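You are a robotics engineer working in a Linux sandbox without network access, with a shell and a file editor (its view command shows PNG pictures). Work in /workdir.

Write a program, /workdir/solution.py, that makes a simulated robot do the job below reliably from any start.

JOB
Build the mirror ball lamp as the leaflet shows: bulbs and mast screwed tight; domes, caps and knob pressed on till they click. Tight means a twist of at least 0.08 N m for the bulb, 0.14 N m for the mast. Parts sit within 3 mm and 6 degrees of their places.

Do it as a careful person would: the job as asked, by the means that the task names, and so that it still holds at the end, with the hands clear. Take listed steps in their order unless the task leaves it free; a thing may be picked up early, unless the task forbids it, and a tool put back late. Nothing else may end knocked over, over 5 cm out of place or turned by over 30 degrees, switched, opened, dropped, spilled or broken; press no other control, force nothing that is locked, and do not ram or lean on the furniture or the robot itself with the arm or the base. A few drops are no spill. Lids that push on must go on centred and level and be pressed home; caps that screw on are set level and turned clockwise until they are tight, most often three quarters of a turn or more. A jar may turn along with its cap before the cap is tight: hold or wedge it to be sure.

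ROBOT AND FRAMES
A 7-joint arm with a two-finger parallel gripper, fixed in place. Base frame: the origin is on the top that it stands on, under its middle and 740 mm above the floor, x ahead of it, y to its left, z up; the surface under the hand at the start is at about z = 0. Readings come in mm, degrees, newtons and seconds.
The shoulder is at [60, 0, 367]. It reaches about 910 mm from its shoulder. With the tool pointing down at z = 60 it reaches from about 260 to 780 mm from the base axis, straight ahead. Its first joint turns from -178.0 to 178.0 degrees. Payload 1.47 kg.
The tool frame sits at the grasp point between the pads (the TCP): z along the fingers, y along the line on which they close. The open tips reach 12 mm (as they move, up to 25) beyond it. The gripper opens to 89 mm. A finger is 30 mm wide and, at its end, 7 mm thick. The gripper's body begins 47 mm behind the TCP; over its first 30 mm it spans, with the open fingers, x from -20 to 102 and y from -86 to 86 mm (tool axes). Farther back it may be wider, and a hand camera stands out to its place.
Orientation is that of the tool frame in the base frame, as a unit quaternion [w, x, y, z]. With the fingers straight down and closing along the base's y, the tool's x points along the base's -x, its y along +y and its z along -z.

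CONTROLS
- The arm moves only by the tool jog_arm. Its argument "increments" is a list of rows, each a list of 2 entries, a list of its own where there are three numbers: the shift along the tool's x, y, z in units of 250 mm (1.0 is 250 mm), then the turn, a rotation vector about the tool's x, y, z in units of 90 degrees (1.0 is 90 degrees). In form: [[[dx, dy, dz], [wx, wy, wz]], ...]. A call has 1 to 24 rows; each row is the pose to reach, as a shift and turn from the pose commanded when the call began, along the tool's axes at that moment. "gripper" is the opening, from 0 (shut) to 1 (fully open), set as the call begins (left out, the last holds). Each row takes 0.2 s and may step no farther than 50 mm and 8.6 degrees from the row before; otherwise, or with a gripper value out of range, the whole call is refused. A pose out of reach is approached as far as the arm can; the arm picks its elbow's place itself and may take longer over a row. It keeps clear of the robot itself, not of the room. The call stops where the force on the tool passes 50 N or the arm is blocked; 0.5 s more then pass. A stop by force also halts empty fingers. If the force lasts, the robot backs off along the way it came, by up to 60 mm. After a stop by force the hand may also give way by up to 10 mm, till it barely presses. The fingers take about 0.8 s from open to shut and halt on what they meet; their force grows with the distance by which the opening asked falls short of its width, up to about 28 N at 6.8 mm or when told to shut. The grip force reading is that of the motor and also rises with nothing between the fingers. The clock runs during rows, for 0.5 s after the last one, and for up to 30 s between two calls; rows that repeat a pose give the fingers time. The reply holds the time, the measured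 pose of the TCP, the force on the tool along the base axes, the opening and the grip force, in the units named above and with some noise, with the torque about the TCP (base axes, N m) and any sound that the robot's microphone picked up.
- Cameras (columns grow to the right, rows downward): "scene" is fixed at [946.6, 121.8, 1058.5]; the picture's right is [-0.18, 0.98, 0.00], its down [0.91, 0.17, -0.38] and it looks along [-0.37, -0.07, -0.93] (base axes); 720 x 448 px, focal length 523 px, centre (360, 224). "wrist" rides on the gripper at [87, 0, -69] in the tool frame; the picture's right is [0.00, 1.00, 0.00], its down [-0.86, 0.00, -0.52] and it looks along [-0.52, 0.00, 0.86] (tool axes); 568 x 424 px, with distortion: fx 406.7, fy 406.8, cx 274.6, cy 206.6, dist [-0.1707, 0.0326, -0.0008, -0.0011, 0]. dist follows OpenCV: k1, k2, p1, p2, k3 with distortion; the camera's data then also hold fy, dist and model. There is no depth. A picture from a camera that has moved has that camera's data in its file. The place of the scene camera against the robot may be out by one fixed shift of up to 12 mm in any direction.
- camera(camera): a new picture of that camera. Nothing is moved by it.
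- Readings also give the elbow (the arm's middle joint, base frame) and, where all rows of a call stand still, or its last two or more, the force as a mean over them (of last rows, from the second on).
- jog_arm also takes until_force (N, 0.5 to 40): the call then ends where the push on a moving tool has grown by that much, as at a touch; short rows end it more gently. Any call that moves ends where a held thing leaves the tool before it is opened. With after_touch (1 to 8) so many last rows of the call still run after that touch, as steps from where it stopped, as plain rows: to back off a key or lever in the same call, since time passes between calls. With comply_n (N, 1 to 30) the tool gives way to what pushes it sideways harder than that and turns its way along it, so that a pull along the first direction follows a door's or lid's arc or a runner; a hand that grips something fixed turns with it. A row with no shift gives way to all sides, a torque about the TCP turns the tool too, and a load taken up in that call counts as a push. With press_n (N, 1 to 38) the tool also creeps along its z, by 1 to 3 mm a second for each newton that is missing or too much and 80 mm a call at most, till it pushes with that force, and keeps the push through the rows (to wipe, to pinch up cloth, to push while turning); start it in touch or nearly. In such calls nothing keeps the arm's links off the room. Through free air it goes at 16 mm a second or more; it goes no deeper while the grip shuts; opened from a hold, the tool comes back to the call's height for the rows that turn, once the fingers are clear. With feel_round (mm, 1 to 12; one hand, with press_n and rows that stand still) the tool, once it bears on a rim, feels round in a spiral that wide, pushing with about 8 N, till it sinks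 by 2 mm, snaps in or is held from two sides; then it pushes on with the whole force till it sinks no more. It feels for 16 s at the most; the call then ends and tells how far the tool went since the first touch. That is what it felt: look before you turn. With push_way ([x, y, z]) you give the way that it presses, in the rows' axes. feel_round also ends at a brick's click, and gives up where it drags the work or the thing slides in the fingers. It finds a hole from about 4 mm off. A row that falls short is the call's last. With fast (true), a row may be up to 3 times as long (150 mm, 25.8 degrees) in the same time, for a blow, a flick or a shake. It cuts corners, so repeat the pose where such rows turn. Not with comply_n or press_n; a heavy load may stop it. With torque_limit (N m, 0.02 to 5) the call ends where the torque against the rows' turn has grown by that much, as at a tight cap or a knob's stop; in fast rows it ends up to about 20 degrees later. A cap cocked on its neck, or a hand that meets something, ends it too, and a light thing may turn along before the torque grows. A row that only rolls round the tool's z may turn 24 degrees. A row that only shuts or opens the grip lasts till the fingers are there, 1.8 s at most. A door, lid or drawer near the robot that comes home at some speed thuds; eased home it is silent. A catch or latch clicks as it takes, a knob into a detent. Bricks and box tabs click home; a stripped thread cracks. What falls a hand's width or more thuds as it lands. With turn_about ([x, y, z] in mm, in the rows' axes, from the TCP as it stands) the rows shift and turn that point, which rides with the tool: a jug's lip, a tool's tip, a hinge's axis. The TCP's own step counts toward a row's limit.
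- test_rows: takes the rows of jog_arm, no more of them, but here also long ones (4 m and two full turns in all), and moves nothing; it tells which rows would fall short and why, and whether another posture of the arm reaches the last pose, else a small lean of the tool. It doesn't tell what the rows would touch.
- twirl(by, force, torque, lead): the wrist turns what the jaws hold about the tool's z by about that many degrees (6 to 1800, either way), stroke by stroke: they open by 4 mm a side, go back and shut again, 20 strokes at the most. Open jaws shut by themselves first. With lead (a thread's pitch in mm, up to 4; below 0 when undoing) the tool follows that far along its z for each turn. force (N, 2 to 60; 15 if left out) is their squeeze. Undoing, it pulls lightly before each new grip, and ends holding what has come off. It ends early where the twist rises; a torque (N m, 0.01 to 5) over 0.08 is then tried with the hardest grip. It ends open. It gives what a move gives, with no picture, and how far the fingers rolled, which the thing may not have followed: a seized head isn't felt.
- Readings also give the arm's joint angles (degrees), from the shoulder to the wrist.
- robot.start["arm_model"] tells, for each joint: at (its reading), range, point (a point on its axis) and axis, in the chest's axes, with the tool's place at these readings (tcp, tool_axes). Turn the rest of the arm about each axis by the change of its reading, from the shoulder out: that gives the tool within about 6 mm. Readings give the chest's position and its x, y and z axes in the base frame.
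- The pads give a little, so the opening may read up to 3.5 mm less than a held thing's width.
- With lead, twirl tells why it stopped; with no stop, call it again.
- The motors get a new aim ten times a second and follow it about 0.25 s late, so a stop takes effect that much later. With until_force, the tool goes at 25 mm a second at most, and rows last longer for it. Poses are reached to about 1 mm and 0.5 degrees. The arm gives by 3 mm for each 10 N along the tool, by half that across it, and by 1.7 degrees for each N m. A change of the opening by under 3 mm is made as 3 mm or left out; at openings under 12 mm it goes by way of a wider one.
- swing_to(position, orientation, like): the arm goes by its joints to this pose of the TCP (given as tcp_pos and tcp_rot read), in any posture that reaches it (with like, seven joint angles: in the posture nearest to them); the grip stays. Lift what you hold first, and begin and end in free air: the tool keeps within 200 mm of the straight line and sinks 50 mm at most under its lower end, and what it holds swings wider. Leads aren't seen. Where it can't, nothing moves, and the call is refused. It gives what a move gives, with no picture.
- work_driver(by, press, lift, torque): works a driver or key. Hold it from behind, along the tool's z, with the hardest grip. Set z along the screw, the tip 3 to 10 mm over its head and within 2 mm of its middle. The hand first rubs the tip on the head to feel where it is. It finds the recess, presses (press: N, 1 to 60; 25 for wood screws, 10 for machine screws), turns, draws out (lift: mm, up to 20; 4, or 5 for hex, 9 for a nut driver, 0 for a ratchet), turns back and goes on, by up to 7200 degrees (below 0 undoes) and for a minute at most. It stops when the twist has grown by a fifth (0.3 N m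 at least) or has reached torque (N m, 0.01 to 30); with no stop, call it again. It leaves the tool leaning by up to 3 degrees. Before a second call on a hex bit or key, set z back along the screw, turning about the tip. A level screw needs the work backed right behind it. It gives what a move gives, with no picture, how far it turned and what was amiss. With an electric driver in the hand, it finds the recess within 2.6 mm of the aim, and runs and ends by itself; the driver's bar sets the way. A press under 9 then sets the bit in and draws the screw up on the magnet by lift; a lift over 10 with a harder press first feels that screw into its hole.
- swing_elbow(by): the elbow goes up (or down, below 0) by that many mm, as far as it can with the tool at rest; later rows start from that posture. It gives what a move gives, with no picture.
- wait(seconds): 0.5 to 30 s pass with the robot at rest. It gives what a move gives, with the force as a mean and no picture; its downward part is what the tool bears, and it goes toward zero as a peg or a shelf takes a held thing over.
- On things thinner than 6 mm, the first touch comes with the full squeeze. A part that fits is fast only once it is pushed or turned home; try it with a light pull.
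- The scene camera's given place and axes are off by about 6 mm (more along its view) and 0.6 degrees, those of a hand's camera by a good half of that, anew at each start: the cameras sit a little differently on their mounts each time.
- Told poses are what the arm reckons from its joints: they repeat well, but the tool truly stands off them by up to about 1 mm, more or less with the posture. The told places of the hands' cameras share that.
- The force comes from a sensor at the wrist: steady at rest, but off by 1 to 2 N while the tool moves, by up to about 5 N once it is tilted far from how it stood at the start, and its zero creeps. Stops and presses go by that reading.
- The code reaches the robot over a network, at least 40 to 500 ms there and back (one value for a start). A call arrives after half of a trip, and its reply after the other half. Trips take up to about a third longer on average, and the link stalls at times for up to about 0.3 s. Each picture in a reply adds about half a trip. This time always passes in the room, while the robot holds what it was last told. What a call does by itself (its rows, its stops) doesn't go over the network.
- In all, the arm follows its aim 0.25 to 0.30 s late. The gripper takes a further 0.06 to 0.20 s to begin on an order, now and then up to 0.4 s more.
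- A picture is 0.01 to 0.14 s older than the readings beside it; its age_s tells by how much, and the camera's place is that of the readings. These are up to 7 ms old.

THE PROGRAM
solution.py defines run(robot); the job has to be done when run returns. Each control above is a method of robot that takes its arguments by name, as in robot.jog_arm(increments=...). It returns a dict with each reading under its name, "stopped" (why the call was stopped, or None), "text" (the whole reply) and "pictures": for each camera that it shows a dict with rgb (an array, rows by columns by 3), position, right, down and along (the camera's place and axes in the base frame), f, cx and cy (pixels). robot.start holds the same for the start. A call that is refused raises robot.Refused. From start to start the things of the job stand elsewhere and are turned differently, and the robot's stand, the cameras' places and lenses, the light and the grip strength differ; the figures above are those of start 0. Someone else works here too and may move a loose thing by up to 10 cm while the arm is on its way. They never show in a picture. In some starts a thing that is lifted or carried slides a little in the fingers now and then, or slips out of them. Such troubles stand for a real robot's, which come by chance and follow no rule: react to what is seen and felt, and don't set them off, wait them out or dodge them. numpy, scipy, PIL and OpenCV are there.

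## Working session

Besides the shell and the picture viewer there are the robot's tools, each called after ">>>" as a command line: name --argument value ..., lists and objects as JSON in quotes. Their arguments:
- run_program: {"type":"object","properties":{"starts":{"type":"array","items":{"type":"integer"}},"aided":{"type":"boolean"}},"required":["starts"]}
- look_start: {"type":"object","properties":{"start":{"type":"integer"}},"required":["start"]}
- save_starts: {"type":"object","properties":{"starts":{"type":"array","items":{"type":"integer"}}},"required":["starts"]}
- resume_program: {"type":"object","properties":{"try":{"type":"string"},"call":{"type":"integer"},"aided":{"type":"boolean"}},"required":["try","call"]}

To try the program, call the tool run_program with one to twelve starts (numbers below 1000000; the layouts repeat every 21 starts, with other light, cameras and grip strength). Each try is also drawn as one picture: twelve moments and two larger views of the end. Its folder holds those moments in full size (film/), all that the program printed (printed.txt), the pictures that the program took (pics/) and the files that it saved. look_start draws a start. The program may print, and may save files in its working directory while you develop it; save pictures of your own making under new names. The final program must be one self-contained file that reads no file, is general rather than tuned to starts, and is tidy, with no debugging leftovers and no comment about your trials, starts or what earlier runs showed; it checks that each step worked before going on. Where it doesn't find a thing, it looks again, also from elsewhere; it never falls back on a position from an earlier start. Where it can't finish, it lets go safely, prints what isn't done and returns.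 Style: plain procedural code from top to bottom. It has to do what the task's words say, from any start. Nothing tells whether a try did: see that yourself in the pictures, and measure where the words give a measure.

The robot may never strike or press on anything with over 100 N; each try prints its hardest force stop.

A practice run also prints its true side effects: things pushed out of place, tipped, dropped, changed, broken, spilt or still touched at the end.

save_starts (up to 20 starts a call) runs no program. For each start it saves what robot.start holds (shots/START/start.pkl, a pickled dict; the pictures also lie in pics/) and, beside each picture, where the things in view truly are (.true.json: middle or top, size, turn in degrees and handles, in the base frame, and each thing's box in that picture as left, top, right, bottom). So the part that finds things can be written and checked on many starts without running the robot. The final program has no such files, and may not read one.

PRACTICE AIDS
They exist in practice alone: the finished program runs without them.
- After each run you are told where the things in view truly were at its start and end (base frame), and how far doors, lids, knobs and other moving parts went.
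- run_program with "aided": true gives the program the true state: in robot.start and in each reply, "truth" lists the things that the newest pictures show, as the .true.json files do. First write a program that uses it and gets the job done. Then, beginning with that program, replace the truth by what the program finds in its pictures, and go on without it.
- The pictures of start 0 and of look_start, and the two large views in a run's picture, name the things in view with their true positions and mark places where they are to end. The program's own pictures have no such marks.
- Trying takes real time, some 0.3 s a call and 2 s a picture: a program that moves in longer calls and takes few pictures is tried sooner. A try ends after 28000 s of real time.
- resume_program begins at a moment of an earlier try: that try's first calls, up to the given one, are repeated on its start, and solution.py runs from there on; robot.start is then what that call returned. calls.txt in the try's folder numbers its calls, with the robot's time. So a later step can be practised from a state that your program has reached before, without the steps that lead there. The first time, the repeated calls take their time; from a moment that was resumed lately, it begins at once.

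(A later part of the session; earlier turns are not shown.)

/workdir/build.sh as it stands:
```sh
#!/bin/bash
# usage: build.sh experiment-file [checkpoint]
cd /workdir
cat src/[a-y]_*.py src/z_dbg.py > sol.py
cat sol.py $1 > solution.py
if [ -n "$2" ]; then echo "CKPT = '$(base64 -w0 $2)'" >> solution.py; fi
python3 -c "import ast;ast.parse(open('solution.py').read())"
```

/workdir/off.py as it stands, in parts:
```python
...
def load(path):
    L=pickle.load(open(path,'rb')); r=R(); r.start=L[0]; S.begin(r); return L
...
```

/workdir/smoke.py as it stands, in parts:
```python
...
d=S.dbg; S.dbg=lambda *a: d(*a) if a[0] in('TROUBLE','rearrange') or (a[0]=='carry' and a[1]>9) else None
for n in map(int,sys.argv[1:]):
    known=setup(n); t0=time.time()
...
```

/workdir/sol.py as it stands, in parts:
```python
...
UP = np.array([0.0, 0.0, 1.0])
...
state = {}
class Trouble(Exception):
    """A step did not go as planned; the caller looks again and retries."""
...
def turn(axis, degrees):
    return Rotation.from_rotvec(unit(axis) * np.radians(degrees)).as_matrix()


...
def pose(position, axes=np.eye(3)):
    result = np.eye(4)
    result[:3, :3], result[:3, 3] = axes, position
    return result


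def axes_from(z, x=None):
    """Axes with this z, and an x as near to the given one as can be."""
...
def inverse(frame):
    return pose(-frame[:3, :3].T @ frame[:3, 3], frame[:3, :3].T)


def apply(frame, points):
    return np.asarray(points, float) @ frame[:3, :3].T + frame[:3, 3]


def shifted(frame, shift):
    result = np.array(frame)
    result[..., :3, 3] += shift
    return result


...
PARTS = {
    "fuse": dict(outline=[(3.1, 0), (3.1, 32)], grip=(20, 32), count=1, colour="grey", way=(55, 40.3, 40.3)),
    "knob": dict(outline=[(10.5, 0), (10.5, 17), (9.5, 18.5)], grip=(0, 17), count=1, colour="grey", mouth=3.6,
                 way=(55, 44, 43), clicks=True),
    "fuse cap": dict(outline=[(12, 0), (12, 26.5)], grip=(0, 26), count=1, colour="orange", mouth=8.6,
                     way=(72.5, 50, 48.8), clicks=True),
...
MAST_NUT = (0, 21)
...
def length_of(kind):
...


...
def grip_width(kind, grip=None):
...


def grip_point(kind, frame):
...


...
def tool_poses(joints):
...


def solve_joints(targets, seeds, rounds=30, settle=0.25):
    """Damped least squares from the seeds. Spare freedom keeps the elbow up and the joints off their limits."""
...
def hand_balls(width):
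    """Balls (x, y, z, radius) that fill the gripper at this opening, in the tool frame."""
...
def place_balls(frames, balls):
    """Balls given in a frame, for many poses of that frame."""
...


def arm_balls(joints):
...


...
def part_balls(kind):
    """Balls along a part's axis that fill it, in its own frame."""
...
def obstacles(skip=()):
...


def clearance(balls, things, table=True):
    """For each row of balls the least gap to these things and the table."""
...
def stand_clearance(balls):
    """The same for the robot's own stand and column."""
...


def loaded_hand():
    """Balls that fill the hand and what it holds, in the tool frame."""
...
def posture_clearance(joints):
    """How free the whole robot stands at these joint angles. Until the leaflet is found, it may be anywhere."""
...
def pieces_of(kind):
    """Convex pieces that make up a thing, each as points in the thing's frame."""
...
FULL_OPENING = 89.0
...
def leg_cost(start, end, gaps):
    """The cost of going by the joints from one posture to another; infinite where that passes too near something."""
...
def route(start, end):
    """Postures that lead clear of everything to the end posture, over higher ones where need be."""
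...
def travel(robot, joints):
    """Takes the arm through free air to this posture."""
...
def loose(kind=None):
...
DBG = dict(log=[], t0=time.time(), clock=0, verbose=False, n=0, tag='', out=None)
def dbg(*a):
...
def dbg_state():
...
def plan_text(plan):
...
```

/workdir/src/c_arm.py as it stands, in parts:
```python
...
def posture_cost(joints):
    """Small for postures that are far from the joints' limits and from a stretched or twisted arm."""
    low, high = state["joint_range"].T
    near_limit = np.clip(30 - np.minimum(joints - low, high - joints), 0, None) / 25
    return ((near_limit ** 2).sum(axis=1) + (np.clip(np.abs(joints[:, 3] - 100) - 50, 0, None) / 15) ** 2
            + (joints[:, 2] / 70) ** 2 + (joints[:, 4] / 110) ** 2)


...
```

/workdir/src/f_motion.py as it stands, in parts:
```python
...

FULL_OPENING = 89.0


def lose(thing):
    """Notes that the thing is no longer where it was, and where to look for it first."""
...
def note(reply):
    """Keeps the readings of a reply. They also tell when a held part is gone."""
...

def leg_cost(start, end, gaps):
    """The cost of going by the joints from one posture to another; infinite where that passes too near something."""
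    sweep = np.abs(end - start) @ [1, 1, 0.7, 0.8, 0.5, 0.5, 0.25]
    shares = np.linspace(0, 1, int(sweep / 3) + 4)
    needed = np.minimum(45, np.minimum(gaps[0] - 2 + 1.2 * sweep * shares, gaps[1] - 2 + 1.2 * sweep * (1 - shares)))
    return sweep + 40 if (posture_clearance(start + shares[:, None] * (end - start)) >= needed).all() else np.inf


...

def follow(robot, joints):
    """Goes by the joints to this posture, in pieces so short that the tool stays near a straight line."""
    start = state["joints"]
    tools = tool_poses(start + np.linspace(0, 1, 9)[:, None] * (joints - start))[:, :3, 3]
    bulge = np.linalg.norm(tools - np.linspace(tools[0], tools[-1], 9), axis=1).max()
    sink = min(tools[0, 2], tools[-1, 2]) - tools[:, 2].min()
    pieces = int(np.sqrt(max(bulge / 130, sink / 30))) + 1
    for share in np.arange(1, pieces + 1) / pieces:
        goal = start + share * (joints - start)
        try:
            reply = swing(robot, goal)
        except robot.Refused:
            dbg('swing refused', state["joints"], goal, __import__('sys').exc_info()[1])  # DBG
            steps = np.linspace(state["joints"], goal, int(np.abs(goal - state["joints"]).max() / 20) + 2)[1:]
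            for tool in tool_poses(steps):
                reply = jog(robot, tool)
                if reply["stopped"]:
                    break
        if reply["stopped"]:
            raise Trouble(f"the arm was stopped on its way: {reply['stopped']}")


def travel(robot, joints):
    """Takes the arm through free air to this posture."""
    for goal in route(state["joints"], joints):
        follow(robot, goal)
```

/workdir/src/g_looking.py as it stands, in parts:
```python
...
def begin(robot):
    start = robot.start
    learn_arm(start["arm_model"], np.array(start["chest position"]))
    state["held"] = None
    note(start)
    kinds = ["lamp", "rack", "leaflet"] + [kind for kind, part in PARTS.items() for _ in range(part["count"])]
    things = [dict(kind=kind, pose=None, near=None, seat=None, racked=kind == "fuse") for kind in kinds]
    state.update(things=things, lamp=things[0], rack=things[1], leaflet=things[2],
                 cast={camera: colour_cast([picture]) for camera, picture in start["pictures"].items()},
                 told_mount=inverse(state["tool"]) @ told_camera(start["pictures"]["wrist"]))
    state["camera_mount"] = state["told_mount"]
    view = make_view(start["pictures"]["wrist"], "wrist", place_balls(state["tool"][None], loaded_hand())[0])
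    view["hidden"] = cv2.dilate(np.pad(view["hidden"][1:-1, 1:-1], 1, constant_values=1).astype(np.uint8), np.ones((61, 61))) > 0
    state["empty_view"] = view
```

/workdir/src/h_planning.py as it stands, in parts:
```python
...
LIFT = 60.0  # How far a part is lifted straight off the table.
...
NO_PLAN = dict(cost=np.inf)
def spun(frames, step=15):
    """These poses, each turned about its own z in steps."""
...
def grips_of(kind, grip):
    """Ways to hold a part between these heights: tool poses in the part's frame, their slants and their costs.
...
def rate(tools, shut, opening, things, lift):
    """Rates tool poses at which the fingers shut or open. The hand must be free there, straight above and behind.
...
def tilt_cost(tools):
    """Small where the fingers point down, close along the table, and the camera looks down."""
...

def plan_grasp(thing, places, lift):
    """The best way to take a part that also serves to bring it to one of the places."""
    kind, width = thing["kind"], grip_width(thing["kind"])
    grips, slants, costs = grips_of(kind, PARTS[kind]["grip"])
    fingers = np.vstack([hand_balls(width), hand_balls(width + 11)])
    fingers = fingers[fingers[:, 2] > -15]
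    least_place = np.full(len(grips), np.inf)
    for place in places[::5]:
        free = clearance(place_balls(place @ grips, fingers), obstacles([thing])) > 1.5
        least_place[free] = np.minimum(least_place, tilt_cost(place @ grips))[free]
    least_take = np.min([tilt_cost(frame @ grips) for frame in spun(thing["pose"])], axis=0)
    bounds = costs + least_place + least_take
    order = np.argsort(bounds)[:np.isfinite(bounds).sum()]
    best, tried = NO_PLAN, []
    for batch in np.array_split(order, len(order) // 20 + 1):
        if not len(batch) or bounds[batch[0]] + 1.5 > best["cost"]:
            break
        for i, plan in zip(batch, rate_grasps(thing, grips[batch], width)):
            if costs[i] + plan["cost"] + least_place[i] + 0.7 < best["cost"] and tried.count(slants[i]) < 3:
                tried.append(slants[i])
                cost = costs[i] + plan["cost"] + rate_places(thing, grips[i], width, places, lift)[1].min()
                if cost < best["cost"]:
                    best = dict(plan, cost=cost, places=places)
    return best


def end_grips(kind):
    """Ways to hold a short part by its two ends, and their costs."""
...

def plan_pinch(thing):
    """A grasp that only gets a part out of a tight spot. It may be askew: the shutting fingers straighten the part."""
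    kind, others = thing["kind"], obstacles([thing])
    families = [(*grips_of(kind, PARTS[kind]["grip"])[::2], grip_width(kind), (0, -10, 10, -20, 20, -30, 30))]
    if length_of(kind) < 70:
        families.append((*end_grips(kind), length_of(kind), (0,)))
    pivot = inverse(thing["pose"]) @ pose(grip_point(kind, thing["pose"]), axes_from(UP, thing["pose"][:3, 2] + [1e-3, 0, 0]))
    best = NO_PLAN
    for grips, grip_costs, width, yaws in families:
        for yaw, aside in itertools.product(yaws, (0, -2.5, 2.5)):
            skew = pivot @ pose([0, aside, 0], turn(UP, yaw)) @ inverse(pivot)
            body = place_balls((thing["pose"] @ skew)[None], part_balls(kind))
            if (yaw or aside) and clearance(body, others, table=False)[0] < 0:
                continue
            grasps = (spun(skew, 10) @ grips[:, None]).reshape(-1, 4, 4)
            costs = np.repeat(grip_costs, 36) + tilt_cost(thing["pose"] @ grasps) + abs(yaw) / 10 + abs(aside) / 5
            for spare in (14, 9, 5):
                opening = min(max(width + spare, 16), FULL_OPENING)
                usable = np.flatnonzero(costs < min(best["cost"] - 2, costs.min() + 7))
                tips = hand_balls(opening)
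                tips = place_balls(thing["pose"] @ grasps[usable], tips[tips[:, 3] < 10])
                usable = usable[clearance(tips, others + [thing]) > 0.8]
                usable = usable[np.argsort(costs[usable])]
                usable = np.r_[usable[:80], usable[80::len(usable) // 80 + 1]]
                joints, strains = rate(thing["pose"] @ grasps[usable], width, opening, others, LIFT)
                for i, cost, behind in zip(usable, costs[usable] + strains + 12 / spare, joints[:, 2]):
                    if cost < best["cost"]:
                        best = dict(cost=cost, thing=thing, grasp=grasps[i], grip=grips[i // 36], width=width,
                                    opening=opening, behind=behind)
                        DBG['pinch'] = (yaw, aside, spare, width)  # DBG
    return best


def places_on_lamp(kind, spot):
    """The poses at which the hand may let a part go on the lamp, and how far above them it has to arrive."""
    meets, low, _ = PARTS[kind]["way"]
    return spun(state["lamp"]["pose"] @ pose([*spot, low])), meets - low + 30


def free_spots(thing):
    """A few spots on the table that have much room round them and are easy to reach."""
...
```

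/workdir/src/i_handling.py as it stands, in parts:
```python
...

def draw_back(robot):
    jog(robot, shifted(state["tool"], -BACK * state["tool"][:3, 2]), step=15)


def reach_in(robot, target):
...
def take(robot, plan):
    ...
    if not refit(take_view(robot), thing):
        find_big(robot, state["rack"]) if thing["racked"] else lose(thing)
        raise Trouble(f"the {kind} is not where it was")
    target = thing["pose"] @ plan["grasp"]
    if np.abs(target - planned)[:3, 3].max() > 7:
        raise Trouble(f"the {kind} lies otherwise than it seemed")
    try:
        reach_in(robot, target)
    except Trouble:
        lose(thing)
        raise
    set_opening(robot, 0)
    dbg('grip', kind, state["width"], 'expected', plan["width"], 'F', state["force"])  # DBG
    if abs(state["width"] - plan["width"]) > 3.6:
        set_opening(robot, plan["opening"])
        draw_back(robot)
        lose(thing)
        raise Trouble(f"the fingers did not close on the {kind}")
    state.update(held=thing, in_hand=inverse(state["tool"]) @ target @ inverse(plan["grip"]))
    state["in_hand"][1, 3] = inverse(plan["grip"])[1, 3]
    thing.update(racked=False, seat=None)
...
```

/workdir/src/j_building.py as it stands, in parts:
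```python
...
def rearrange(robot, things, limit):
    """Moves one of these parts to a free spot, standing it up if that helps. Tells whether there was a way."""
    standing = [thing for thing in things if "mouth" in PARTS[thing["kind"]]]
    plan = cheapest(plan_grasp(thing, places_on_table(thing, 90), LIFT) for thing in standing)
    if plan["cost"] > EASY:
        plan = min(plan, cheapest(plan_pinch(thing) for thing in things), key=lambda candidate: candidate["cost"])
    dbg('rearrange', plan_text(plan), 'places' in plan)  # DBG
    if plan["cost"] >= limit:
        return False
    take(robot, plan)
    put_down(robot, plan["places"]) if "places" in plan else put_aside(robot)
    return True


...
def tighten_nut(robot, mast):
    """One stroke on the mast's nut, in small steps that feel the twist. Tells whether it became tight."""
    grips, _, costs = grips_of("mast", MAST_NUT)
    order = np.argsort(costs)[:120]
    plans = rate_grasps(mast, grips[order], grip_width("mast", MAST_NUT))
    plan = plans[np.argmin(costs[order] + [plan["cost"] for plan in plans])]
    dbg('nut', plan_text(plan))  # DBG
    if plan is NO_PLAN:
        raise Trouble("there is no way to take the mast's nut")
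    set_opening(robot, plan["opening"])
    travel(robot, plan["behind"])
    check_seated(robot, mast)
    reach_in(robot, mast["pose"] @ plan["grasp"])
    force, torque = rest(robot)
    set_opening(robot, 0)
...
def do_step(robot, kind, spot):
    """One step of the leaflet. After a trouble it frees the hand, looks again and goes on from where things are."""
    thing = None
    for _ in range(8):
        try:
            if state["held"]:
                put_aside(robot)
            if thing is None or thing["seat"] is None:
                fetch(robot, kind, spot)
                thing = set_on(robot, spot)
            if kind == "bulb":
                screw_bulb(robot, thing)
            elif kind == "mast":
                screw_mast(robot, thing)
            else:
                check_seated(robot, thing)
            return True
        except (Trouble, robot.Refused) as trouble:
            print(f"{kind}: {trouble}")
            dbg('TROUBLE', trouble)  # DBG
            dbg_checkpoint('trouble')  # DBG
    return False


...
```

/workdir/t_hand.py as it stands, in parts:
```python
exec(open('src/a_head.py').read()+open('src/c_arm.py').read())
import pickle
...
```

```bash
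cd /workdir && python3 - <<'EOF'
s=open('src/h_planning.py').read()
s=s.replace('''def plan_grasp(thing, places, lift):
    """The best way to take a part that also serves to bring it to one of the places."""
    kind, width = thing["kind"], grip_width(thing["kind"])
    grips, slants, costs = grips_of(kind, PARTS[kind]["grip"])''','''def plan_grasp(thing, places, lift, grip=None):
    """The best way to take a part that also serves to bring it to one of the places."""
    kind, width = thing["kind"], grip_width(thing["kind"], grip)
    grips, slants, costs = grips_of(kind, grip or PARTS[kind]["grip"])''')
open('src/h_planning.py','w').write(s)
s=open('src/j_building.py').read()
a=s.index('    grips, _, costs = grips_of("mast"'); b=s.index("    dbg('nut'")
s=s[:a]+'    plan = plan_grasp(mast, spun(mast["pose"]), LIFT, MAST_NUT)\n'+s[b:]
open('src/j_building.py','w').write(s)
s=open('smoke.py').read()
s=s.replace("for n in map(int,sys.argv[1:]):","""route=S.route
def route2(a,b):
    try: return route(a,b)
    except S.Trouble:
        pickle.dump((a,b,S.dbg_state()),open(f'tmp/route{n}.pkl','wb')); raise SystemExit('route')
S.route=route2
def fp(r,t): pickle.dump(S.dbg_state(),open(f'tmp/stuck{n}.pkl','wb')); raise SystemExit('stuck')
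S.lose=lambda t: fp(0,t)
for n in map(int,sys.argv[1:]):""")
open('smoke.py','w').write(s)
EOF
./build.sh empty.py; export OMP_NUM_THREADS=1 OPENBLAS_NUM_THREADS=1; (timeout 570 python3 smoke.py 13 > tmp/a.txt 2>&1 &  (python3 smoke.py 17; python3 smoke.py 15) > tmp/b.txt 2>&1; wait); cat tmp/a.txt tmp/b.txt | cut -c1-160 | head -30
cat > tmp/dr.py <<'EOF'
import sys; sys.path.insert(0,'/workdir')
from t_plan import *
for n in (17,15):
    a,b,st=pickle.load(open(f'tmp/route{n}.pkl','rb')); S.state.update(st)
    print(n,a.round(),b.round(),'held',S.state['held'] and S.state['held']['kind'],'w',S.state['width'])
    for q in (a,b):
        T=S.tool_poses(q[None]); hand=S.place_balls(T,S.loaded_hand()); arm=S.arm_balls(q[None])
        print('  ',T[0,:3,3].round(),T[0,:3,2].round(2),[(t['kind'],round(float(S.clearance(hand,[t],False)[0])),round(float(S.clearance(arm,[t],False)[0]))) for t in S.obstacles() if S.clearance(np.hstack([hand,arm]),[t],False)[0]<30],S.stand_clearance(hand).round())
EOF
python3 tmp/dr.py
```

```text
layout 13
0|209 rearrange c11.7/sl80/tilt17/o5 False
0|257 rearrange NONE False
0|257 rearrange NONE False
stuck
layout 17
route
layout 15
0|236 rearrange c7.0/sl90/tilt10/o14 False
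route
17 [ 16.   6.   0. 135.   0.  39. 136.] [  1.  -8.  -5. 172. -67.  21. -46.] held None w 43.2
   [477. 117. 187.] [-0.  0. -1.] [] [316.]
   [301. -30. 106.] [ 0.1  -0.33 -0.94] [] [112.]
15 [ 32.   7.  -0. 134.  -0.  39. 137.] [ -4.  -4.  35. 166.  29.  24.  35.] held None w 70.5
   [434. 230. 187.] [ 0.  0. -1.] [] [265.]
   [284. 139. 106.] [-0.14  0.1  -0.98] [('bulb', 26, 80)] [113.]
```

```bash
cd /workdir && cat > tmp/dr.py <<'EOF'
import sys; sys.path.insert(0,'/workdir')
from t_plan import *
for n in (17,15):
    a,b,st=pickle.load(open(f'tmp/route{n}.pkl','rb')); S.state.update(st)
    print(n,S.posture_clearance(np.array([a,b])).round())
    Q=a+np.linspace(0,1,12)[:,None]*(b-a); print(S.posture_clearance(Q).round())
    ends=np.array([a,b]); tools=S.tool_poses(ends)
    lifted=[S.shifted(tools,S.UP*h-tools[:,:3,2]*k) for h,k in ((50,0),(120,0),(220,0),(340,0),(0,70),(70,70))]
    nodes,ok=S.solve_joints(np.vstack(lifted),np.tile(ends,(6,1)),settle=0); print(ok.astype(int),S.posture_clearance(nodes).round())
    T=S.tool_poses(Q); print('table',(S.place_balls(T,S.loaded_hand())@[0,0,1,-1]).min(1).round(),'arm',(S.arm_balls(Q)@[0,0,1,-1]).min(1).round(), 'leaflet', S.state['leaflet']['pose'] is None)
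EOF
python3 tmp/dr.py
```

```text
17 [62. 34.]
[62. 55. 52. 57. 67. 60. 48. 40. 35. 46. 38. 34.]
[1 1 1 1 1 1 1 1 1 0 1 1] [80. 80. 80. 80. 80. 80. 80. 80. 80. 80. 80. 80.]
table [163. 154. 146. 137. 128. 120. 112. 105.  97.  90.  84.  80.] arm [312. 304. 295. 287. 278. 269. 261. 253. 244. 236. 229. 221.] leaflet False
15 [72. 26.]
[72. 58. 47. 39. 36. 38. 39. 31. 27. 30. 31. 26.]
[1 1 1 1 1 1 1 1 1 1 1 1] [80. 48. 80. 80. 80. 80. 80. 80. 80. 58. 80. 80.]
table [168. 159. 150. 142. 134. 127. 120. 113. 106.  99.  92.  85.] arm [312. 304. 296. 288. 281. 273. 266. 258. 250. 243. 236. 229.] leaflet False
```

```bash
cd /workdir && cat >> tmp/dr.py <<'EOF'
    for q in nodes[1::2][:4]:
        Q=q+np.linspace(0,1,8)[:,None]*(b-q); print(q.round(),'sweep',round(np.abs(q-b)@[1,1,.7,.8,.5,.5,.25]),S.posture_clearance(Q).round(),S.leg_cost(q,b,S.posture_clearance(np.array([q,b]))))
EOF
python3 tmp/dr.py | grep sweep
```

```text
[  7. -27.  -6. 176. -43.  33. -68.] sweep 52 [80. 73. 66. 59. 52. 46. 40. 34.] inf
[ 13. -45.  -6. 172. -30.  53. -79.] sweep 92 [80. 80. 80. 80. 78. 61. 46. 34.] inf
[ 17. -53.  -5. 160. -25.  74. -85.] sweep 129 [80. 80. 80. 80. 80. 80. 54. 34.] inf
[ 19. -51.  -3. 140. -23.  91. -90.] sweep 157 [80. 80. 80. 80. 80. 80. 65. 34.] inf
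[ -4. -19.  34. 165.  31.  40.  34.] sweep 26 [48. 42. 37. 33. 29. 27. 26. 26.] inf
[ -5. -34.  31. 160.  30.  59.  34.] sweep 56 [80. 80. 74. 58. 44. 33. 26. 26.] inf
[ -6. -42.  25. 149.  24.  79.  37.] sweep 91 [80. 80. 80. 80. 77. 50. 31. 26.] inf
[ -7. -41.  20. 129.  20.  98.  40.] sweep 123 [80. 80. 80. 80. 80. 63. 38. 26.] inf
```

```bash
cd /workdir && python3 - <<'EOF'
s=open('src/f_motion.py').read()
a=s.index('def leg_cost'); b=s.index('def follow')
s=s[:a]+'''def leg_cost(start, end, gaps, caution):
    """The cost of going by the joints from one posture to another; infinite where that passes too near something.

    The room that is asked for grows from what the two ends have, by caution mm for each degree of the way.
    """
    sweep = np.abs(end - start) @ JOINT_WEIGHTS
    shares = np.linspace(0, 1, int(sweep / 3) + 4)
    first, last = np.minimum(gaps, 25) - 3
    needed = np.minimum(45, np.minimum(first + caution * sweep * shares, last + caution * sweep * (1 - shares)))
    return sweep + 40 if (posture_clearance(start + shares[:, None] * (end - start)) >= needed).all() else np.inf


def route(start, end, caution):
    """Postures that lead clear of everything to the end posture, over higher ones where need be. None without a way."""
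    ends = np.array([start, end])
    if np.isfinite(leg_cost(start, end, posture_clearance(ends), caution)):
        return [end]
    tools = tool_poses(ends)
    lifted = [shifted(tools, UP * height - tools[:, :3, 2] * back)
              for height, back in ((50, 0), (120, 0), (220, 0), (340, 0), (0, 70), (70, 70))]
    nodes, reached = solve_joints(np.vstack(lifted), np.tile(ends, (len(lifted), 1)), settle=0)
    hubs = [(q[0], -5, 0, 110, 0, 75, q[6]) for q in ends] + [(q[0], -10, 0, 85, 0, 70, q[6]) for q in ends]
    nodes = np.vstack([nodes[reached], hubs])
    nodes = np.vstack([ends, nodes[posture_clearance(nodes) > 20]])
    gaps = posture_clearance(nodes)
    costs = 40.0 + np.abs(nodes[:, None] - nodes) @ JOINT_WEIGHTS
    checked = set()
    while True:
        distances, before = dijkstra(costs, indices=0, return_predecessors=True)
        if not np.isfinite(distances[1]):
            return None
        way = [1]
        while way[0]:
            way.insert(0, before[way[0]])
        legs = [leg for leg in zip(way, way[1:]) if leg not in checked]
        if not legs:
            return list(nodes[way[1:]])
        for i, j in legs:
            checked.add((i, j))
            costs[i, j] = leg_cost(nodes[i], nodes[j], gaps[[i, j]], caution)


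'''+s[b:]
s=s.replace('''    for goal in route(state["joints"], joints):
        follow(robot, goal)
''','''    way = route(state["joints"], joints, 1.0) or route(state["joints"], joints, 0.25)
    if not way:
        raise Trouble("there is no free way for the arm")
    for goal in way:
        follow(robot, goal)
''')
s=s.replace("FULL_OPENING = 89.0\n","FULL_OPENING = 89.0\nJOINT_WEIGHTS = np.array([1, 1, 0.7, 0.8, 0.5, 0.5, 0.25])  # How much each joint's turn moves the hand.\n")
open('src/f_motion.py','w').write(s)
s=open('smoke.py').read()
a=s.index('route=S.route'); b=s.index('def fp')
s=s[:a]+s[b:]
open('smoke.py','w').write(s)
EOF
./build.sh empty.py
cat > tmp/st.py <<'EOF'
import sys; sys.path.insert(0,'/workdir')
from t_plan import *
S.state.update(pickle.load(open('tmp/stuck13.pkl','rb')))
rk=S.state['rack']['pose']; I=S.inverse(rk)
im=np.full((420,900,3),255,np.uint8); f=lambda p:np.rint(np.c_[700+p[:,0]*4,400-p[:,1]*4]).astype(np.int32)
for t in S.obstacles():
    if t['kind'] in('lamp','rack','bulb'):
        for piece in S.pieces_of(t['kind'])[:1 if t['kind']=='lamp' else 9]: cv2.fillConvexPoly(im,cv2.convexHull(f(S.apply(I@t['pose'],piece))),(200,0,200) if t['kind']=='bulb' else (150,150,150))
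cv2.imwrite('tmp/o.png',im)
print(S.apply(I@S.state['lamp']['pose'],[[-110,-95,0],[110,-95,0]]).round(1))
for t in S.loose('bulb'): print((I@t['pose'])[:3,2:].T.round(2).tolist())
EOF
python3 tmp/st.py
```

```text
[[-225.1   80.     0.3]
 [  -5.1   79.8    0.4]]
[[-0.89, 0.46, -0.03], [-67.89, 36.76, 14.45]]
[[-0.91, 0.42, -0.03], [-5.26, 39.76, 14.38]]
```

View /workdir/tmp/o.png

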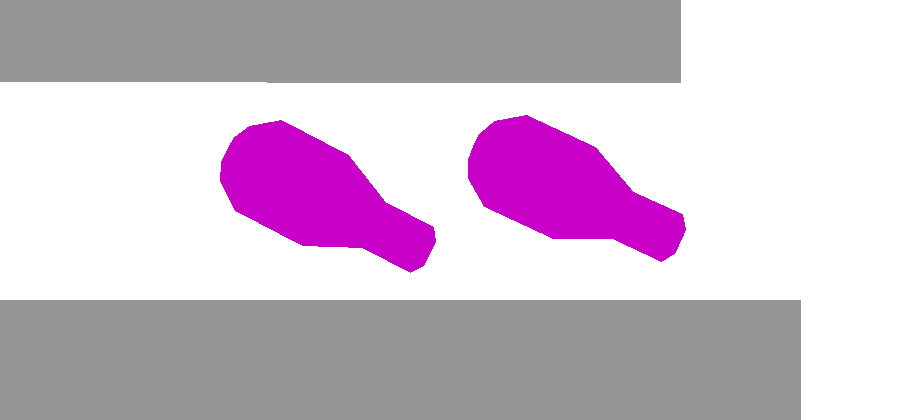

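```bash
cd /workdir && python3 - <<'EOF'
s=open('src/h_planning.py').read()
a=s.index('def plan_pinch'); b=s.index('def places_on_lamp')
s=s[:a]+'''def plan_pinch(thing):
    """A grasp that only gets a part out of a tight spot.

    It may be askew or graze the part: the fingers then straighten the part and push it into their middle.
    """
    kind, others = thing["kind"], obstacles([thing])
    families = [(*grips_of(kind, PARTS[kind]["grip"])[::2], grip_width(kind), (0, -10, 10, -20, 20, -30, 30))]
    if length_of(kind) < 70:
        families.insert(0, (*end_grips(kind), length_of(kind), (0, -8, 8)))
    level = axes_from(UP, thing["pose"][:3, 2] + [1e-3, 0, 0])
    pivot = inverse(thing["pose"]) @ pose(grip_point(kind, thing["pose"]), level)
    best = NO_PLAN
    for grips, grip_costs, width, yaws in families:
        for yaw, aside in itertools.product(yaws, (0, -2.5, 2.5, -5, 5)):
            skew = pivot @ pose([0, aside, 0], turn(UP, yaw)) @ inverse(pivot)
            body = place_balls((thing["pose"] @ skew)[None], part_balls(kind))
            if (yaw or aside) and clearance(body, others, table=False)[0] < 0:
                continue
            grasps = (spun(skew, 10) @ grips[:, None]).reshape(-1, 4, 4)
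            tools = thing["pose"] @ grasps
            costs = np.repeat(grip_costs, 36) + tilt_cost(tools) + abs(yaw) / 10 + abs(aside) / 5
            for spare in (14, 9, 5):
                opening = min(max(width + spare, 16), FULL_OPENING)
                tips = hand_balls(opening)
                tips = tips[(tips[:, 3] < 4) | (tips[:, 3] == 7)]
                usable = np.flatnonzero(costs < min(best["cost"] - 2 - 12 / spare, costs.min() + 7))
                usable = usable[clearance(place_balls(tools[usable], tips), others) > 0.8]
                graze = np.maximum(1 - clearance(place_balls(tools[usable], tips), [thing]), 0)
                totals = costs[usable] + 12 / spare + np.where(graze < 3.5, 2 * graze, np.inf)
                order = np.argsort(totals)[:np.isfinite(totals).sum()]
                order = np.r_[order[:80], order[80::len(order) // 80 + 1]]
                joints, strains = rate(tools[usable[order]], width, opening, others, LIFT)
                for i, cost, behind in zip(usable[order], totals[order] + strains, joints[:, 2]):
                    if cost < best["cost"]:
                        best = dict(cost=cost, thing=thing, grasp=grasps[i], grip=grips[i // 36], width=width,
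                                    opening=opening, behind=behind)
                        DBG['pinch'] = (yaw, aside, spare, width, float(graze[usable == i][0]))  # DBG
    return best


'''+s[b:]
open('src/h_planning.py','w').write(s)
s=open('src/j_building.py').read()
s=s.replace("dbg('rearrange', plan_text(plan), 'places' in plan)","dbg('rearrange', plan_text(plan), 'places' in plan or DBG.get('pinch'))")
open('src/j_building.py','w').write(s)
EOF
./build.sh empty.py; export OMP_NUM_THREADS=1 OPENBLAS_NUM_THREADS=1; (timeout 570 python3 smoke.py 13 0 10 > tmp/a.txt 2>&1 &  timeout 570 python3 smoke.py 17 15 1 > tmp/b.txt 2>&1; wait); cat tmp/a.txt tmp/b.txt | cut -c1-160 | head -60
```

```text
layout 13
0|207 rearrange c7.9/sl90/tilt10/o14 (8,0,14,56.5,0.0)
0|258 rearrange c9.6/sl90/tilt3/o5 (-8,0,5,56.5,0.0)
0|310 rearrange c10.5/sl90/tilt10/o5 (8,2.5,5,56.5,0.0)
0|558 rearrange c6.7/sl120/tilt31/o14 (-10,2.5,14,np.float64(50.0),0.0)
  t 136 clock 716
layout 0
  t 70 clock 627
layout 10
0|282 rearrange c6.3/sl90/tilt2/o14 (-8,0,14,56.5,0.0)
0|337 rearrange c4.8/sl110/tilt19/o14 (0,0,14,np.float64(14.0),0.0)
0|410 rearrange c6.7/sl130/tilt42/o14 (10,-2.5,14,np.float64(50.0),0.0)
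0|482 rearrange c2.4/sl-110/tilt20/o14 (0,0,14,np.float64(50.0),0.0)
red dome: there is no free way for the arm
0|620 TROUBLE there is no free way for the arm
red dome: there is no free way for the arm
0|620 TROUBLE there is no free way for the arm
red dome: there is no free way for the arm
0|620 TROUBLE there is no free way for the arm
red dome: there is no free way for the arm
0|620 TROUBLE there is no free way for the arm
red dome: there is no free way for the arm
0|620 TROUBLE there is no free way for the arm
red dome: there is no free way for the arm
0|620 TROUBLE there is no free way for the arm
red dome: there is no free way for the arm
0|620 TROUBLE there is no free way for the arm
red dome: there is no free way for the arm
0|620 TROUBLE there is no free way for the arm
FAILED red dome
  t 99 clock 620
layout 17
0|355 rearrange c8.2/sl110/tilt23/o14 (0,0,14,np.float64(50.0),0.0)
0|424 rearrange c11.3/sl-120/tilt32/o14 (-20,-2.5,14,np.float64(50.0),0.24047737722248996)
  t 88 clock 673
layout 15
0|236 rearrange c7.0/sl90/tilt10/o14 (0,0,14,56.5,0.0)
0|289 rearrange c3.8/sl-90/tilt1/o14 (0,0,14,np.float64(25.2),0.0)
  t 73 clock 666
layout 1
0|264 rearrange c5.9/sl90/tilt0/o14 (0,0,14,56.5,0.0)
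0|312 rearrange c3.0/sl90/tilt5/o14 (0,0,14,np.float64(14.0),0.0)
0|467 rearrange c2.4/sl110/tilt20/o14 (0,0,14,np.float64(50.0),0.0)
  t 75 clock 660
```

```bash
cd /workdir && python3 - <<'EOF'
s=open('smoke.py').read()
s=s.replace("def fp(r,t)","""travel=S.travel
def travel2(r,b):
    try: travel(r,b)
    except S.Trouble:
        pickle.dump((S.state['joints'],b,S.dbg_state()),open(f'tmp/route{n}.pkl','wb')); raise
S.travel=travel2
def fp(r,t)""")
open('smoke.py','w').write(s)
EOF
cat > tmp/dr.py <<'EOF'
import sys; sys.path.insert(0,'/workdir')
from t_plan import *
a,b,st=pickle.load(open(sys.argv[1],'rb')); S.state.update(st)
print(a.round(),b.round(),'held',S.state['held'] and S.state['held']['kind'],S.posture_clearance(np.array([a,b])).round())
ends=np.array([a,b]); tools=S.tool_poses(ends); print(tools[:,:3,3].round(),tools[:,:3,2].round(2))
lifted=[S.shifted(tools,S.UP*h-tools[:,:3,2]*k) for h,k in ((50,0),(120,0),(220,0),(340,0),(0,70),(70,70))]
nodes,ok=S.solve_joints(np.vstack(lifted),np.tile(ends,(6,1)),settle=0); print(ok.astype(int),S.posture_clearance(nodes).round())
for k,e in enumerate(ends):
  for q in nodes[k::2][ok[k::2]]:
    Q=e+np.linspace(0,1,8)[:,None]*(q-e); print(k,q.round(),S.posture_clearance(Q).round(),S.leg_cost(e,q,S.posture_clearance(np.array([e,q])),.25))
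EOF
export OMP_NUM_THREADS=1 OPENBLAS_NUM_THREADS=1; (python3 smoke.py 10 > tmp/a.txt 2>&1; python3 tmp/dr.py tmp/route10.pkl; python3 smoke.py 2 3 4 5 ) > tmp/a2.txt 2>&1 &  timeout 570 python3 smoke.py 6 7 8 9 12 16 > tmp/b.txt 2>&1; wait; cat tmp/a2.txt tmp/b.txt | uniq | cut -c1-160 | head -60
```

```text
[ -8.  52.   8. 170.  51. -78.  36.] [ 29.  18.  -0. 136.  -1.  65.  -0.] held red dome [29. 52.]
[[ 278. -182.   91.]
 [ 287.  124.  113.]] [[ 0.28 -0.71 -0.64]
 [-0.56 -0.32 -0.77]]
[0 1 0 1 1 1 1 1 0 1 0 1] [43. 80. 80. 80. 80. 80. 80. 80. 59. 80. 80. 80.]
0 [ -6. -26.  17. 167. 117. -48. -53.] [29. 23. 51. 80. 80. 80. 80. 80.] inf
0 [  1. -36.   4. 147. 128. -63. -85.] [29. 36. 63. 50. 80. 80. 80. 80.] inf
1 [ 29.  11.  -0. 136.  -1.  73.  -1.] [52. 59. 66. 73. 80. 80. 80. 80.] 52.09404560154298
1 [ 29.   2.  -0. 133.  -1.  85.  -1.] [52. 69. 80. 80. 80. 80. 80. 80.] 69.29802062201611
1 [ 29.  -6.  -0. 124.  -1. 102.  -1.] [52. 80. 80. 80. 80. 80. 80. 80.] 92.89385469577155
1 [ 29.  -9.  -0. 107.  -1. 122.  -1.] [52. 80. 80. 80. 80. 80. 80. 80.] 118.98106491684023
1 [ 29.  17.  -0. 126.  -0.  77.  -0.] [52. 59. 66. 74. 80. 80. 80. 80.] 55.76043345526522
1 [ 29.   9.  -0. 123.  -0.  88.  -1.] [52. 68. 80. 80. 80. 80. 80. 80.] 71.33767119040091
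layout 2
0|303 rearrange c10.2/sl80/tilt24/o14 (10,0,14,np.float64(14.0),0.0)
  t 71 clock 628
layout 3
  t 57 clock 607
layout 4
0|484 rearrange c6.9/sl-110/tilt20/o14 (20,0,14,np.float64(50.0),0.0)
red dome: there is no free way for the arm
0|509 TROUBLE there is no free way for the arm
red dome: there is no free way for the arm
0|510 TROUBLE there is no free way for the arm
red dome: there is no free way for the arm
0|511 TROUBLE there is no free way for the arm
red dome: there is no free way for the arm
0|512 TROUBLE there is no free way for the arm
red dome: there is no free way for the arm
0|513 TROUBLE there is no free way for the arm
red dome: there is no free way for the arm
0|513 TROUBLE there is no free way for the arm
red dome: there is no free way for the arm
0|514 TROUBLE there is no free way for the arm
red dome: there is no free way for the arm
0|515 TROUBLE there is no free way for the arm
FAILED red dome
  t 89 clock 515
layout 5
  t 60 clock 618
layout 6
0|270 rearrange c5.7/sl90/tilt10/o14 (0,0,14,56.5,0.0)
0|326 rearrange c6.4/sl100/tilt12/o14 (0,-5,14,np.float64(14.0),0.0)
  t 111 clock 664
layout 7
green dome: there is no free way for the arm
0|404 TROUBLE there is no free way for the arm
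green dome: there is no free way for the arm
0|404 TROUBLE there is no free way for the arm
green dome: there is no free way for the arm
0|405 TROUBLE there is no free way for the arm
green dome: there is no free way for the arm
0|406 TROUBLE there is no free way for the arm
green dome: there is no free way for the arm
0|407 TROUBLE there is no free way for the arm
green dome: there is no free way for the arm
0|408 TROUBLE there is no free way for the arm
green dome: there is no free way for the arm
0|408 TROUBLE there is no free way for the arm
green dome: there is no free way for the arm
```

```bash
cd /workdir && python3 - <<'EOF'
s=open('src/f_motion.py').read()
s=s.replace("first, last = np.minimum(gaps, 25) - 3","first, last = np.minimum(gaps, 8 + 17 * caution) - 3")
s=s.replace('''    nodes = np.vstack([nodes[reached], hubs])
''','''    raised = [q - (0, shoulder, 0, elbow, 0, 0, 0) for q in ends
              for shoulder, elbow in ((15, 0), (35, 0), (0, 25), (20, 25), (40, 45))]
    nodes = np.vstack([nodes[reached], hubs, np.clip(raised, *state["joint_range"].T + [[5], [-5]])])
''')
s=s.replace('''    if not way:
        raise Trouble("there is no free way for the arm")
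    for goal in way:
        follow(robot, goal)
''','''    try:
        if not way:
            raise Trouble("there is no free way for the arm")
        for goal in way:
            follow(robot, goal)
        if np.abs(state["tool"] - tool_poses(joints[None])[0])[:3, 3].max() > 15:
            raise Trouble("the arm did not get there")
    except Trouble:
        state["shunned"].append(joints)
        raise
''')
open('src/f_motion.py','w').write(s)
s=open('src/c_arm.py').read()
s=s.replace('''    """Small for postures that are far from the joints' limits and from a stretched or twisted arm."""''','''    """Small for postures far from the joints' limits, from a stretched or twisted arm, and from those that failed."""''')
s=s.replace('''    return ((near_limit ** 2).sum(axis=1) + (np.clip(np.abs(joints[:, 3] - 100) - 50, 0, None) / 15) ** 2
            + (joints[:, 2] / 70) ** 2 + (joints[:, 4] / 110) ** 2)''','''    failed = sum(4 * np.exp(-(np.abs(joints - other).max(axis=1) / 20) ** 2) for other in state["shunned"])
    return ((near_limit ** 2).sum(axis=1) + (np.clip(np.abs(joints[:, 3] - 100) - 50, 0, None) / 15) ** 2
            + (joints[:, 2] / 70) ** 2 + (joints[:, 4] / 110) ** 2 + failed)''')
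open('src/c_arm.py','w').write(s)
s=open('src/g_looking.py').read()
s=s.replace('''    state["held"] = None
    note(start)''','''    state.update(held=None, shunned=[])
    note(start)''')
open('src/g_looking.py','w').write(s)
s=open('src/j_building.py').read()
s=s.replace('''    thing = None
    for _ in range(8):''','''    thing, state["shunned"] = None, []
    for _ in range(8):''')
open('src/j_building.py','w').write(s)
s=open('src/i_handling.py').read()
s=s.replace('''    except Trouble:
        lose(thing)
        raise
''','''    except Trouble:
        state["shunned"].append(plan["behind"])
        lose(thing)
        raise
''')
s=s.replace('''        draw_back(robot)
        lose(thing)
''','''        draw_back(robot)
        state["shunned"].append(plan["behind"])
        lose(thing)
''')
open('src/i_handling.py','w').write(s)
EOF
./build.sh empty.py; export OMP_NUM_THREADS=1 OPENBLAS_NUM_THREADS=1; (timeout 570 python3 smoke.py 10 4 7 8 9 > tmp/a.txt 2>&1 &  timeout 570 python3 smoke.py 12 16 18 19 20 > tmp/b.txt 2>&1; wait); cat tmp/a.txt tmp/b.txt | grep -v '^[a-z ]*:' | cut -c1-100 | head -50
```

```text
layout 10
0|283 rearrange c6.3/sl90/tilt2/o14 (-8,0,14,56.5,0.0)
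0|339 rearrange c4.8/sl110/tilt19/o14 (0,0,14,np.float64(14.0),0.0)
0|410 rearrange c6.7/sl130/tilt42/o14 (10,-2.5,14,np.float64(50.0),0.0)
0|482 rearrange c2.4/sl-110/tilt20/o14 (0,0,14,np.float64(50.0),0.0)
  t 77 clock 731
layout 4
0|482 rearrange c6.9/sl-110/tilt20/o14 (20,0,14,np.float64(50.0),0.0)
  t 82 clock 639
layout 7
0|400 TROUBLE there is no free way for the arm
  t 73 clock 630
layout 8
  t 52 clock 612
layout 9
  t 49 clock 622
layout 12
0|387 rearrange c4.9/sl130/tilt40/o14 (0,0,14,np.float64(50.0),0.0)
  t 58 clock 631
layout 16
0|272 rearrange c5.7/sl90/tilt1/o14 (0,0,14,56.5,0.0)
  t 64 clock 622
layout 18
0|174 rearrange c4.2/sl100/tilt12/o14 (0,0,14,np.float64(25.2),0.0)
0|226 rearrange c2.3/sl-90/tilt1/o14 (0,0,14,np.float64(25.2),0.0)
0|308 rearrange c6.8/sl90/tilt0/o14 (8,0,14,56.5,0.0)
  t 75 clock 668
layout 19
  t 63 clock 608
layout 20
0|437 rearrange c11.2/sl90/tilt30/o9 (-10,0,9,np.float64(50.0),0.0)
  t 80 clock 628
```

>>> run_program --starts '[21,34,38]' --aided true

```text
start 21: the program ran to its end; ended at 686 s after 420 calls; force stops 6, the hardest at 69 N; side effects: mb reflector on the floor; picture: runs/022_start21/film.png
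truly, at the start (base frame, mm): lamp base middle [518.0, 152.0, 33.0], turned 48.0 degrees; reflector middle [420.0, -124.0, 8.0], turned 40.0 degrees; reflector middle [485.0, -183.0, 8.0], turned -52.0 degrees; reflector middle [348.0, 199.0, 8.0], turned 41.0 degrees; reflector middle [338.0, -225.0, 8.0], turned -22.0 degrees; fuse middle [679.0, 96.0, 21.0], turned 45.0 degrees; collar middle [701.0, 190.0, 7.0], turned 160.0 degrees; mirror ball middle [683.0, 315.0, 45.0], turned 44.0 degrees; bulb middle [605.0, -78.0, 13.0], turned 2.0 degrees; red dome middle [425.0, 295.0, 25.0], turned 68.0 degrees; bulb middle [292.0, -31.0, 13.0], turned 145.0 degrees; yellow dome middle [548.0, 495.0, 25.0], turned -127.0 degrees; bulb middle [700.0, 18.0, 13.0], turned -50.0 degrees; green dome middle [385.0, -2.0, 25.0], turned -13.0 degrees; bulb middle [559.0, -121.0, 13.0], turned -57.0 degrees; blue dome middle [264.0, -165.0, 25.0], turned 68.0 degrees
truly, at the end (base frame, mm): lamp base middle [527.0, 135.0, 33.0], turned 107.0 degrees; reflector middle [496.0, 52.0, 56.0], turned 107.0 degrees; reflector middle [455.0, 185.0, 56.0], turned 47.0 degrees; reflector middle [559.0, 217.0, 56.0], turned 137.0 degrees; collar middle [701.0, 190.0, 7.0], turned 160.0 degrees; mirror ball middle [683.0, 315.0, 45.0], turned 44.0 degrees; bulb middle [185.0, -358.0, 13.0], turned 82.0 degrees; red dome middle [425.0, 295.0, 25.0], turned 68.0 degrees; bulb middle [292.0, -31.0, 13.0], turned 145.0 degrees; yellow dome middle [548.0, 495.0, 25.0], turned -127.0 degrees; bulb middle [703.0, 14.0, 13.0], turned -52.0 degrees; green dome middle [385.0, -2.0, 25.0], turned -13.0 degrees; bulb middle [495.0, 52.0, 83.0], turned 18.0 degrees; blue dome middle [264.0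, -165.0, 25.0], turned 68.0 degrees; fuse cap middle [462.0, 115.0, 62.0], turned 160.0 degrees; speed knob middle [592.0, 155.0, 53.0], turned 12.0 degrees
bulb: the bulb slipped out of the fingers
bulb: a move was stopped: stopped in row 3: the force on the tool passed its limit at 52 N (the readings are from after the stop); the commanded pose is now the measured one
bulb: a move was stopped: stopped in row 3: the force on the tool passed its limit at 55 N (the readings are from after the stop); the commanded pose is now the measured one
bulb: a move was stopped: stopped in row 2: the force on the tool passed its limit at 66 N (the readings are from after the stop); the commanded pose is now the measured one
bulb: a move was stopped: stopped in row 2: the force on the tool passed its limit at 62 N (the readings are from after the stop); the commanded pose is now the measured one
bulb: a move was stopped: stopped in row 2: the force on the tool passed its limit at 64 N (the readings are from after the stop); the commanded pose is now the measured one
bulb: a move was stopped: stopped in row 2: the force on the tool passed its limit at 69 N (the readings are from after the stop); the commanded pose is now the measured one
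bulb: the bulb is not where it was
Not done: bulb, bulb, bulb, bulb, mast, blue dome, green dome, yellow dome, red dome, collar, ball, top cap

start 34: the program ran to its end; ended at 614 s after 349 calls; force stops 1, the hardest at 60 N; side effects: mb base on the floor; mb rack on the floor; mb reflector on the floor; mb bulb on the floor; mb reflector on the floor; mb bulb is still touched; picture: runs/022_start34/film.png
truly, at the start (base frame, mm): lamp base middle [424.0, 141.0, 33.0], turned 45.0 degrees; reflector middle [286.0, -245.0, 8.0], turned -50.0 degrees; reflector middle [577.0, -41.0, 8.0], turned -51.0 degrees; reflector middle [391.0, -93.0, 8.0], turned -157.0 degrees; fuse middle [629.0, 99.0, 21.0], turned 45.0 degrees; collar middle [744.0, 289.0, 7.0], turned 100.0 degrees; mirror ball middle [730.0, 176.0, 45.0], turned -56.0 degrees; bulb middle [479.0, 26.0, 13.0], turned 158.0 degrees; bulb middle [571.0, 114.0, 13.0], turned 111.0 degrees; yellow dome middle [613.0, 298.0, 25.0], turned 160.0 degrees; bulb middle [529.0, 69.0, 13.0], turned 112.0 degrees; green dome middle [435.0, -169.0, 25.0], turned -154.0 degrees; bulb middle [566.0, 228.0, 13.0], turned 15.0 degrees; blue dome middle [197.0, -227.0, 25.0], turned 25.0 degrees; fuse cap middle [668.0, 423.0, 14.0], turned 153.0 degrees; speed knob middle [712.0, 399.0, 10.0], turned 34.0 degrees
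truly, at the end (base frame, mm): lamp base middle [919.0, -204.0, -707.0], turned -31.0 degrees; reflector middle [888.0, -121.0, -684.0], turned -38.0 degrees; reflector middle [831.0, -216.0, -684.0], turned -151.0 degrees; collar middle [744.0, 289.0, 7.0], turned 100.0 degrees; mirror ball middle [734.0, 178.0, 45.0], turned -57.0 degrees; bulb middle [722.0, 573.0, 13.0], turned -42.0 degrees; red dome middle [246.0, 66.0, 25.0], turned -157.0 degrees; bulb middle [231.0, 95.0, 371.0], turned 24.0 degrees; yellow dome middle [677.0, 640.0, 25.0], turned 92.0 degrees; green dome middle [438.0, -150.0, 25.0], turned 67.0 degrees; bulb middle [887.0, -121.0, -657.0], turned 177.0 degrees; blue dome middle [197.0, -227.0, 25.0], turned 25.0 degrees; fuse cap middle [954.0, -146.0, -678.0], turned -13.0 degrees; speed knob middle [884.0, -263.0, -687.0], turned -147.0 degrees; mast middle [499.0, 362.0, 10.0], turned 79.0 degrees; tip cap middle [632.0, 196.0, 9.0], turned -136.0 degrees
bulb: the bulb slipped out of the fingers
bulb: the bulb is not where it was
bulb: the bulb is not where it was
bulb: the bulb is not where it was
bulb: a move was stopped: stopped in row 2: the force on the tool passed its limit at 60 N (the readings are from after the stop); the commanded pose is now the measured one
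the bulb does not sit between the fingers as it should
bulb: the bulb is not where it was
bulb: the bulb does not go on
bulb: there is no way to set the bulb down
Not done: bulb, bulb, bulb, bulb, mast, blue dome, green dome, yellow dome, red dome, collar, ball, top cap

start 38: the program ran to its end; ended at 2081 s after 938 calls; force stops 0; side effects: none; picture: runs/022_start38/film.png
truly, at the start (base frame, mm): lamp base middle [389.0, 106.0, 33.0], turned 45.0 degrees; reflector middle [231.0, -45.0, 8.0], turned 63.0 degrees; reflector middle [225.0, -233.0, 8.0], turned -173.0 degrees; reflector middle [310.0, -311.0, 8.0], turned -151.0 degrees; reflector middle [299.0, -183.0, 8.0], turned 65.0 degrees; fuse middle [586.0, 73.0, 21.0], turned 45.0 degrees; collar middle [584.0, 373.0, 7.0], turned -1.0 degrees; mirror ball middle [763.0, 281.0, 45.0], turned 112.0 degrees; bulb middle [314.0, -73.0, 13.0], turned 20.0 degrees; red dome middle [275.0, 209.0, 25.0], turned 167.0 degrees; bulb middle [395.0, -191.0, 13.0], turned 52.0 degrees; yellow dome middle [434.0, 307.0, 25.0], turned 165.0 degrees; bulb middle [483.0, -143.0, 13.0], turned -133.0 degrees; green dome middle [146.0, -157.0, 25.0], turned 176.0 degrees; bulb middle [511.0, 241.0, 13.0], turned -20.0 degrees; blue dome middle [212.0, 40.0, 25.0], turned -137.0 degrees
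truly, at the end (base frame, mm): lamp base middle [367.0, 114.0, 33.0], turned 63.0 degrees; mirror ball middle [366.0, 114.0, 150.0], turned 10.0 degrees; red dome middle [384.0, 27.0, 78.0], turned -48.0 degrees; yellow dome middle [448.0, 152.0, 78.0], turned -44.0 degrees; green dome middle [350.0, 202.0, 78.0], turned 127.0 degrees; blue dome middle [286.0, 77.0, 78.0], turned 77.0 degrees; fuse cap middle [306.0, 145.0, 62.0], turned 176.0 degrees; speed knob middle [427.0, 83.0, 53.0], turned -57.0 degrees; tip cap middle [367.0, 114.0, 205.0], turned -46.0 degrees; leaflet middle [191.0, 418.0, 133.0], turned 34.0 degrees
fuse cap: the fingers did not close on the fuse cap
blue dome: the blue dome does not go on
blue dome: the blue dome is not where it was
green dome: the green dome is not where it was
```

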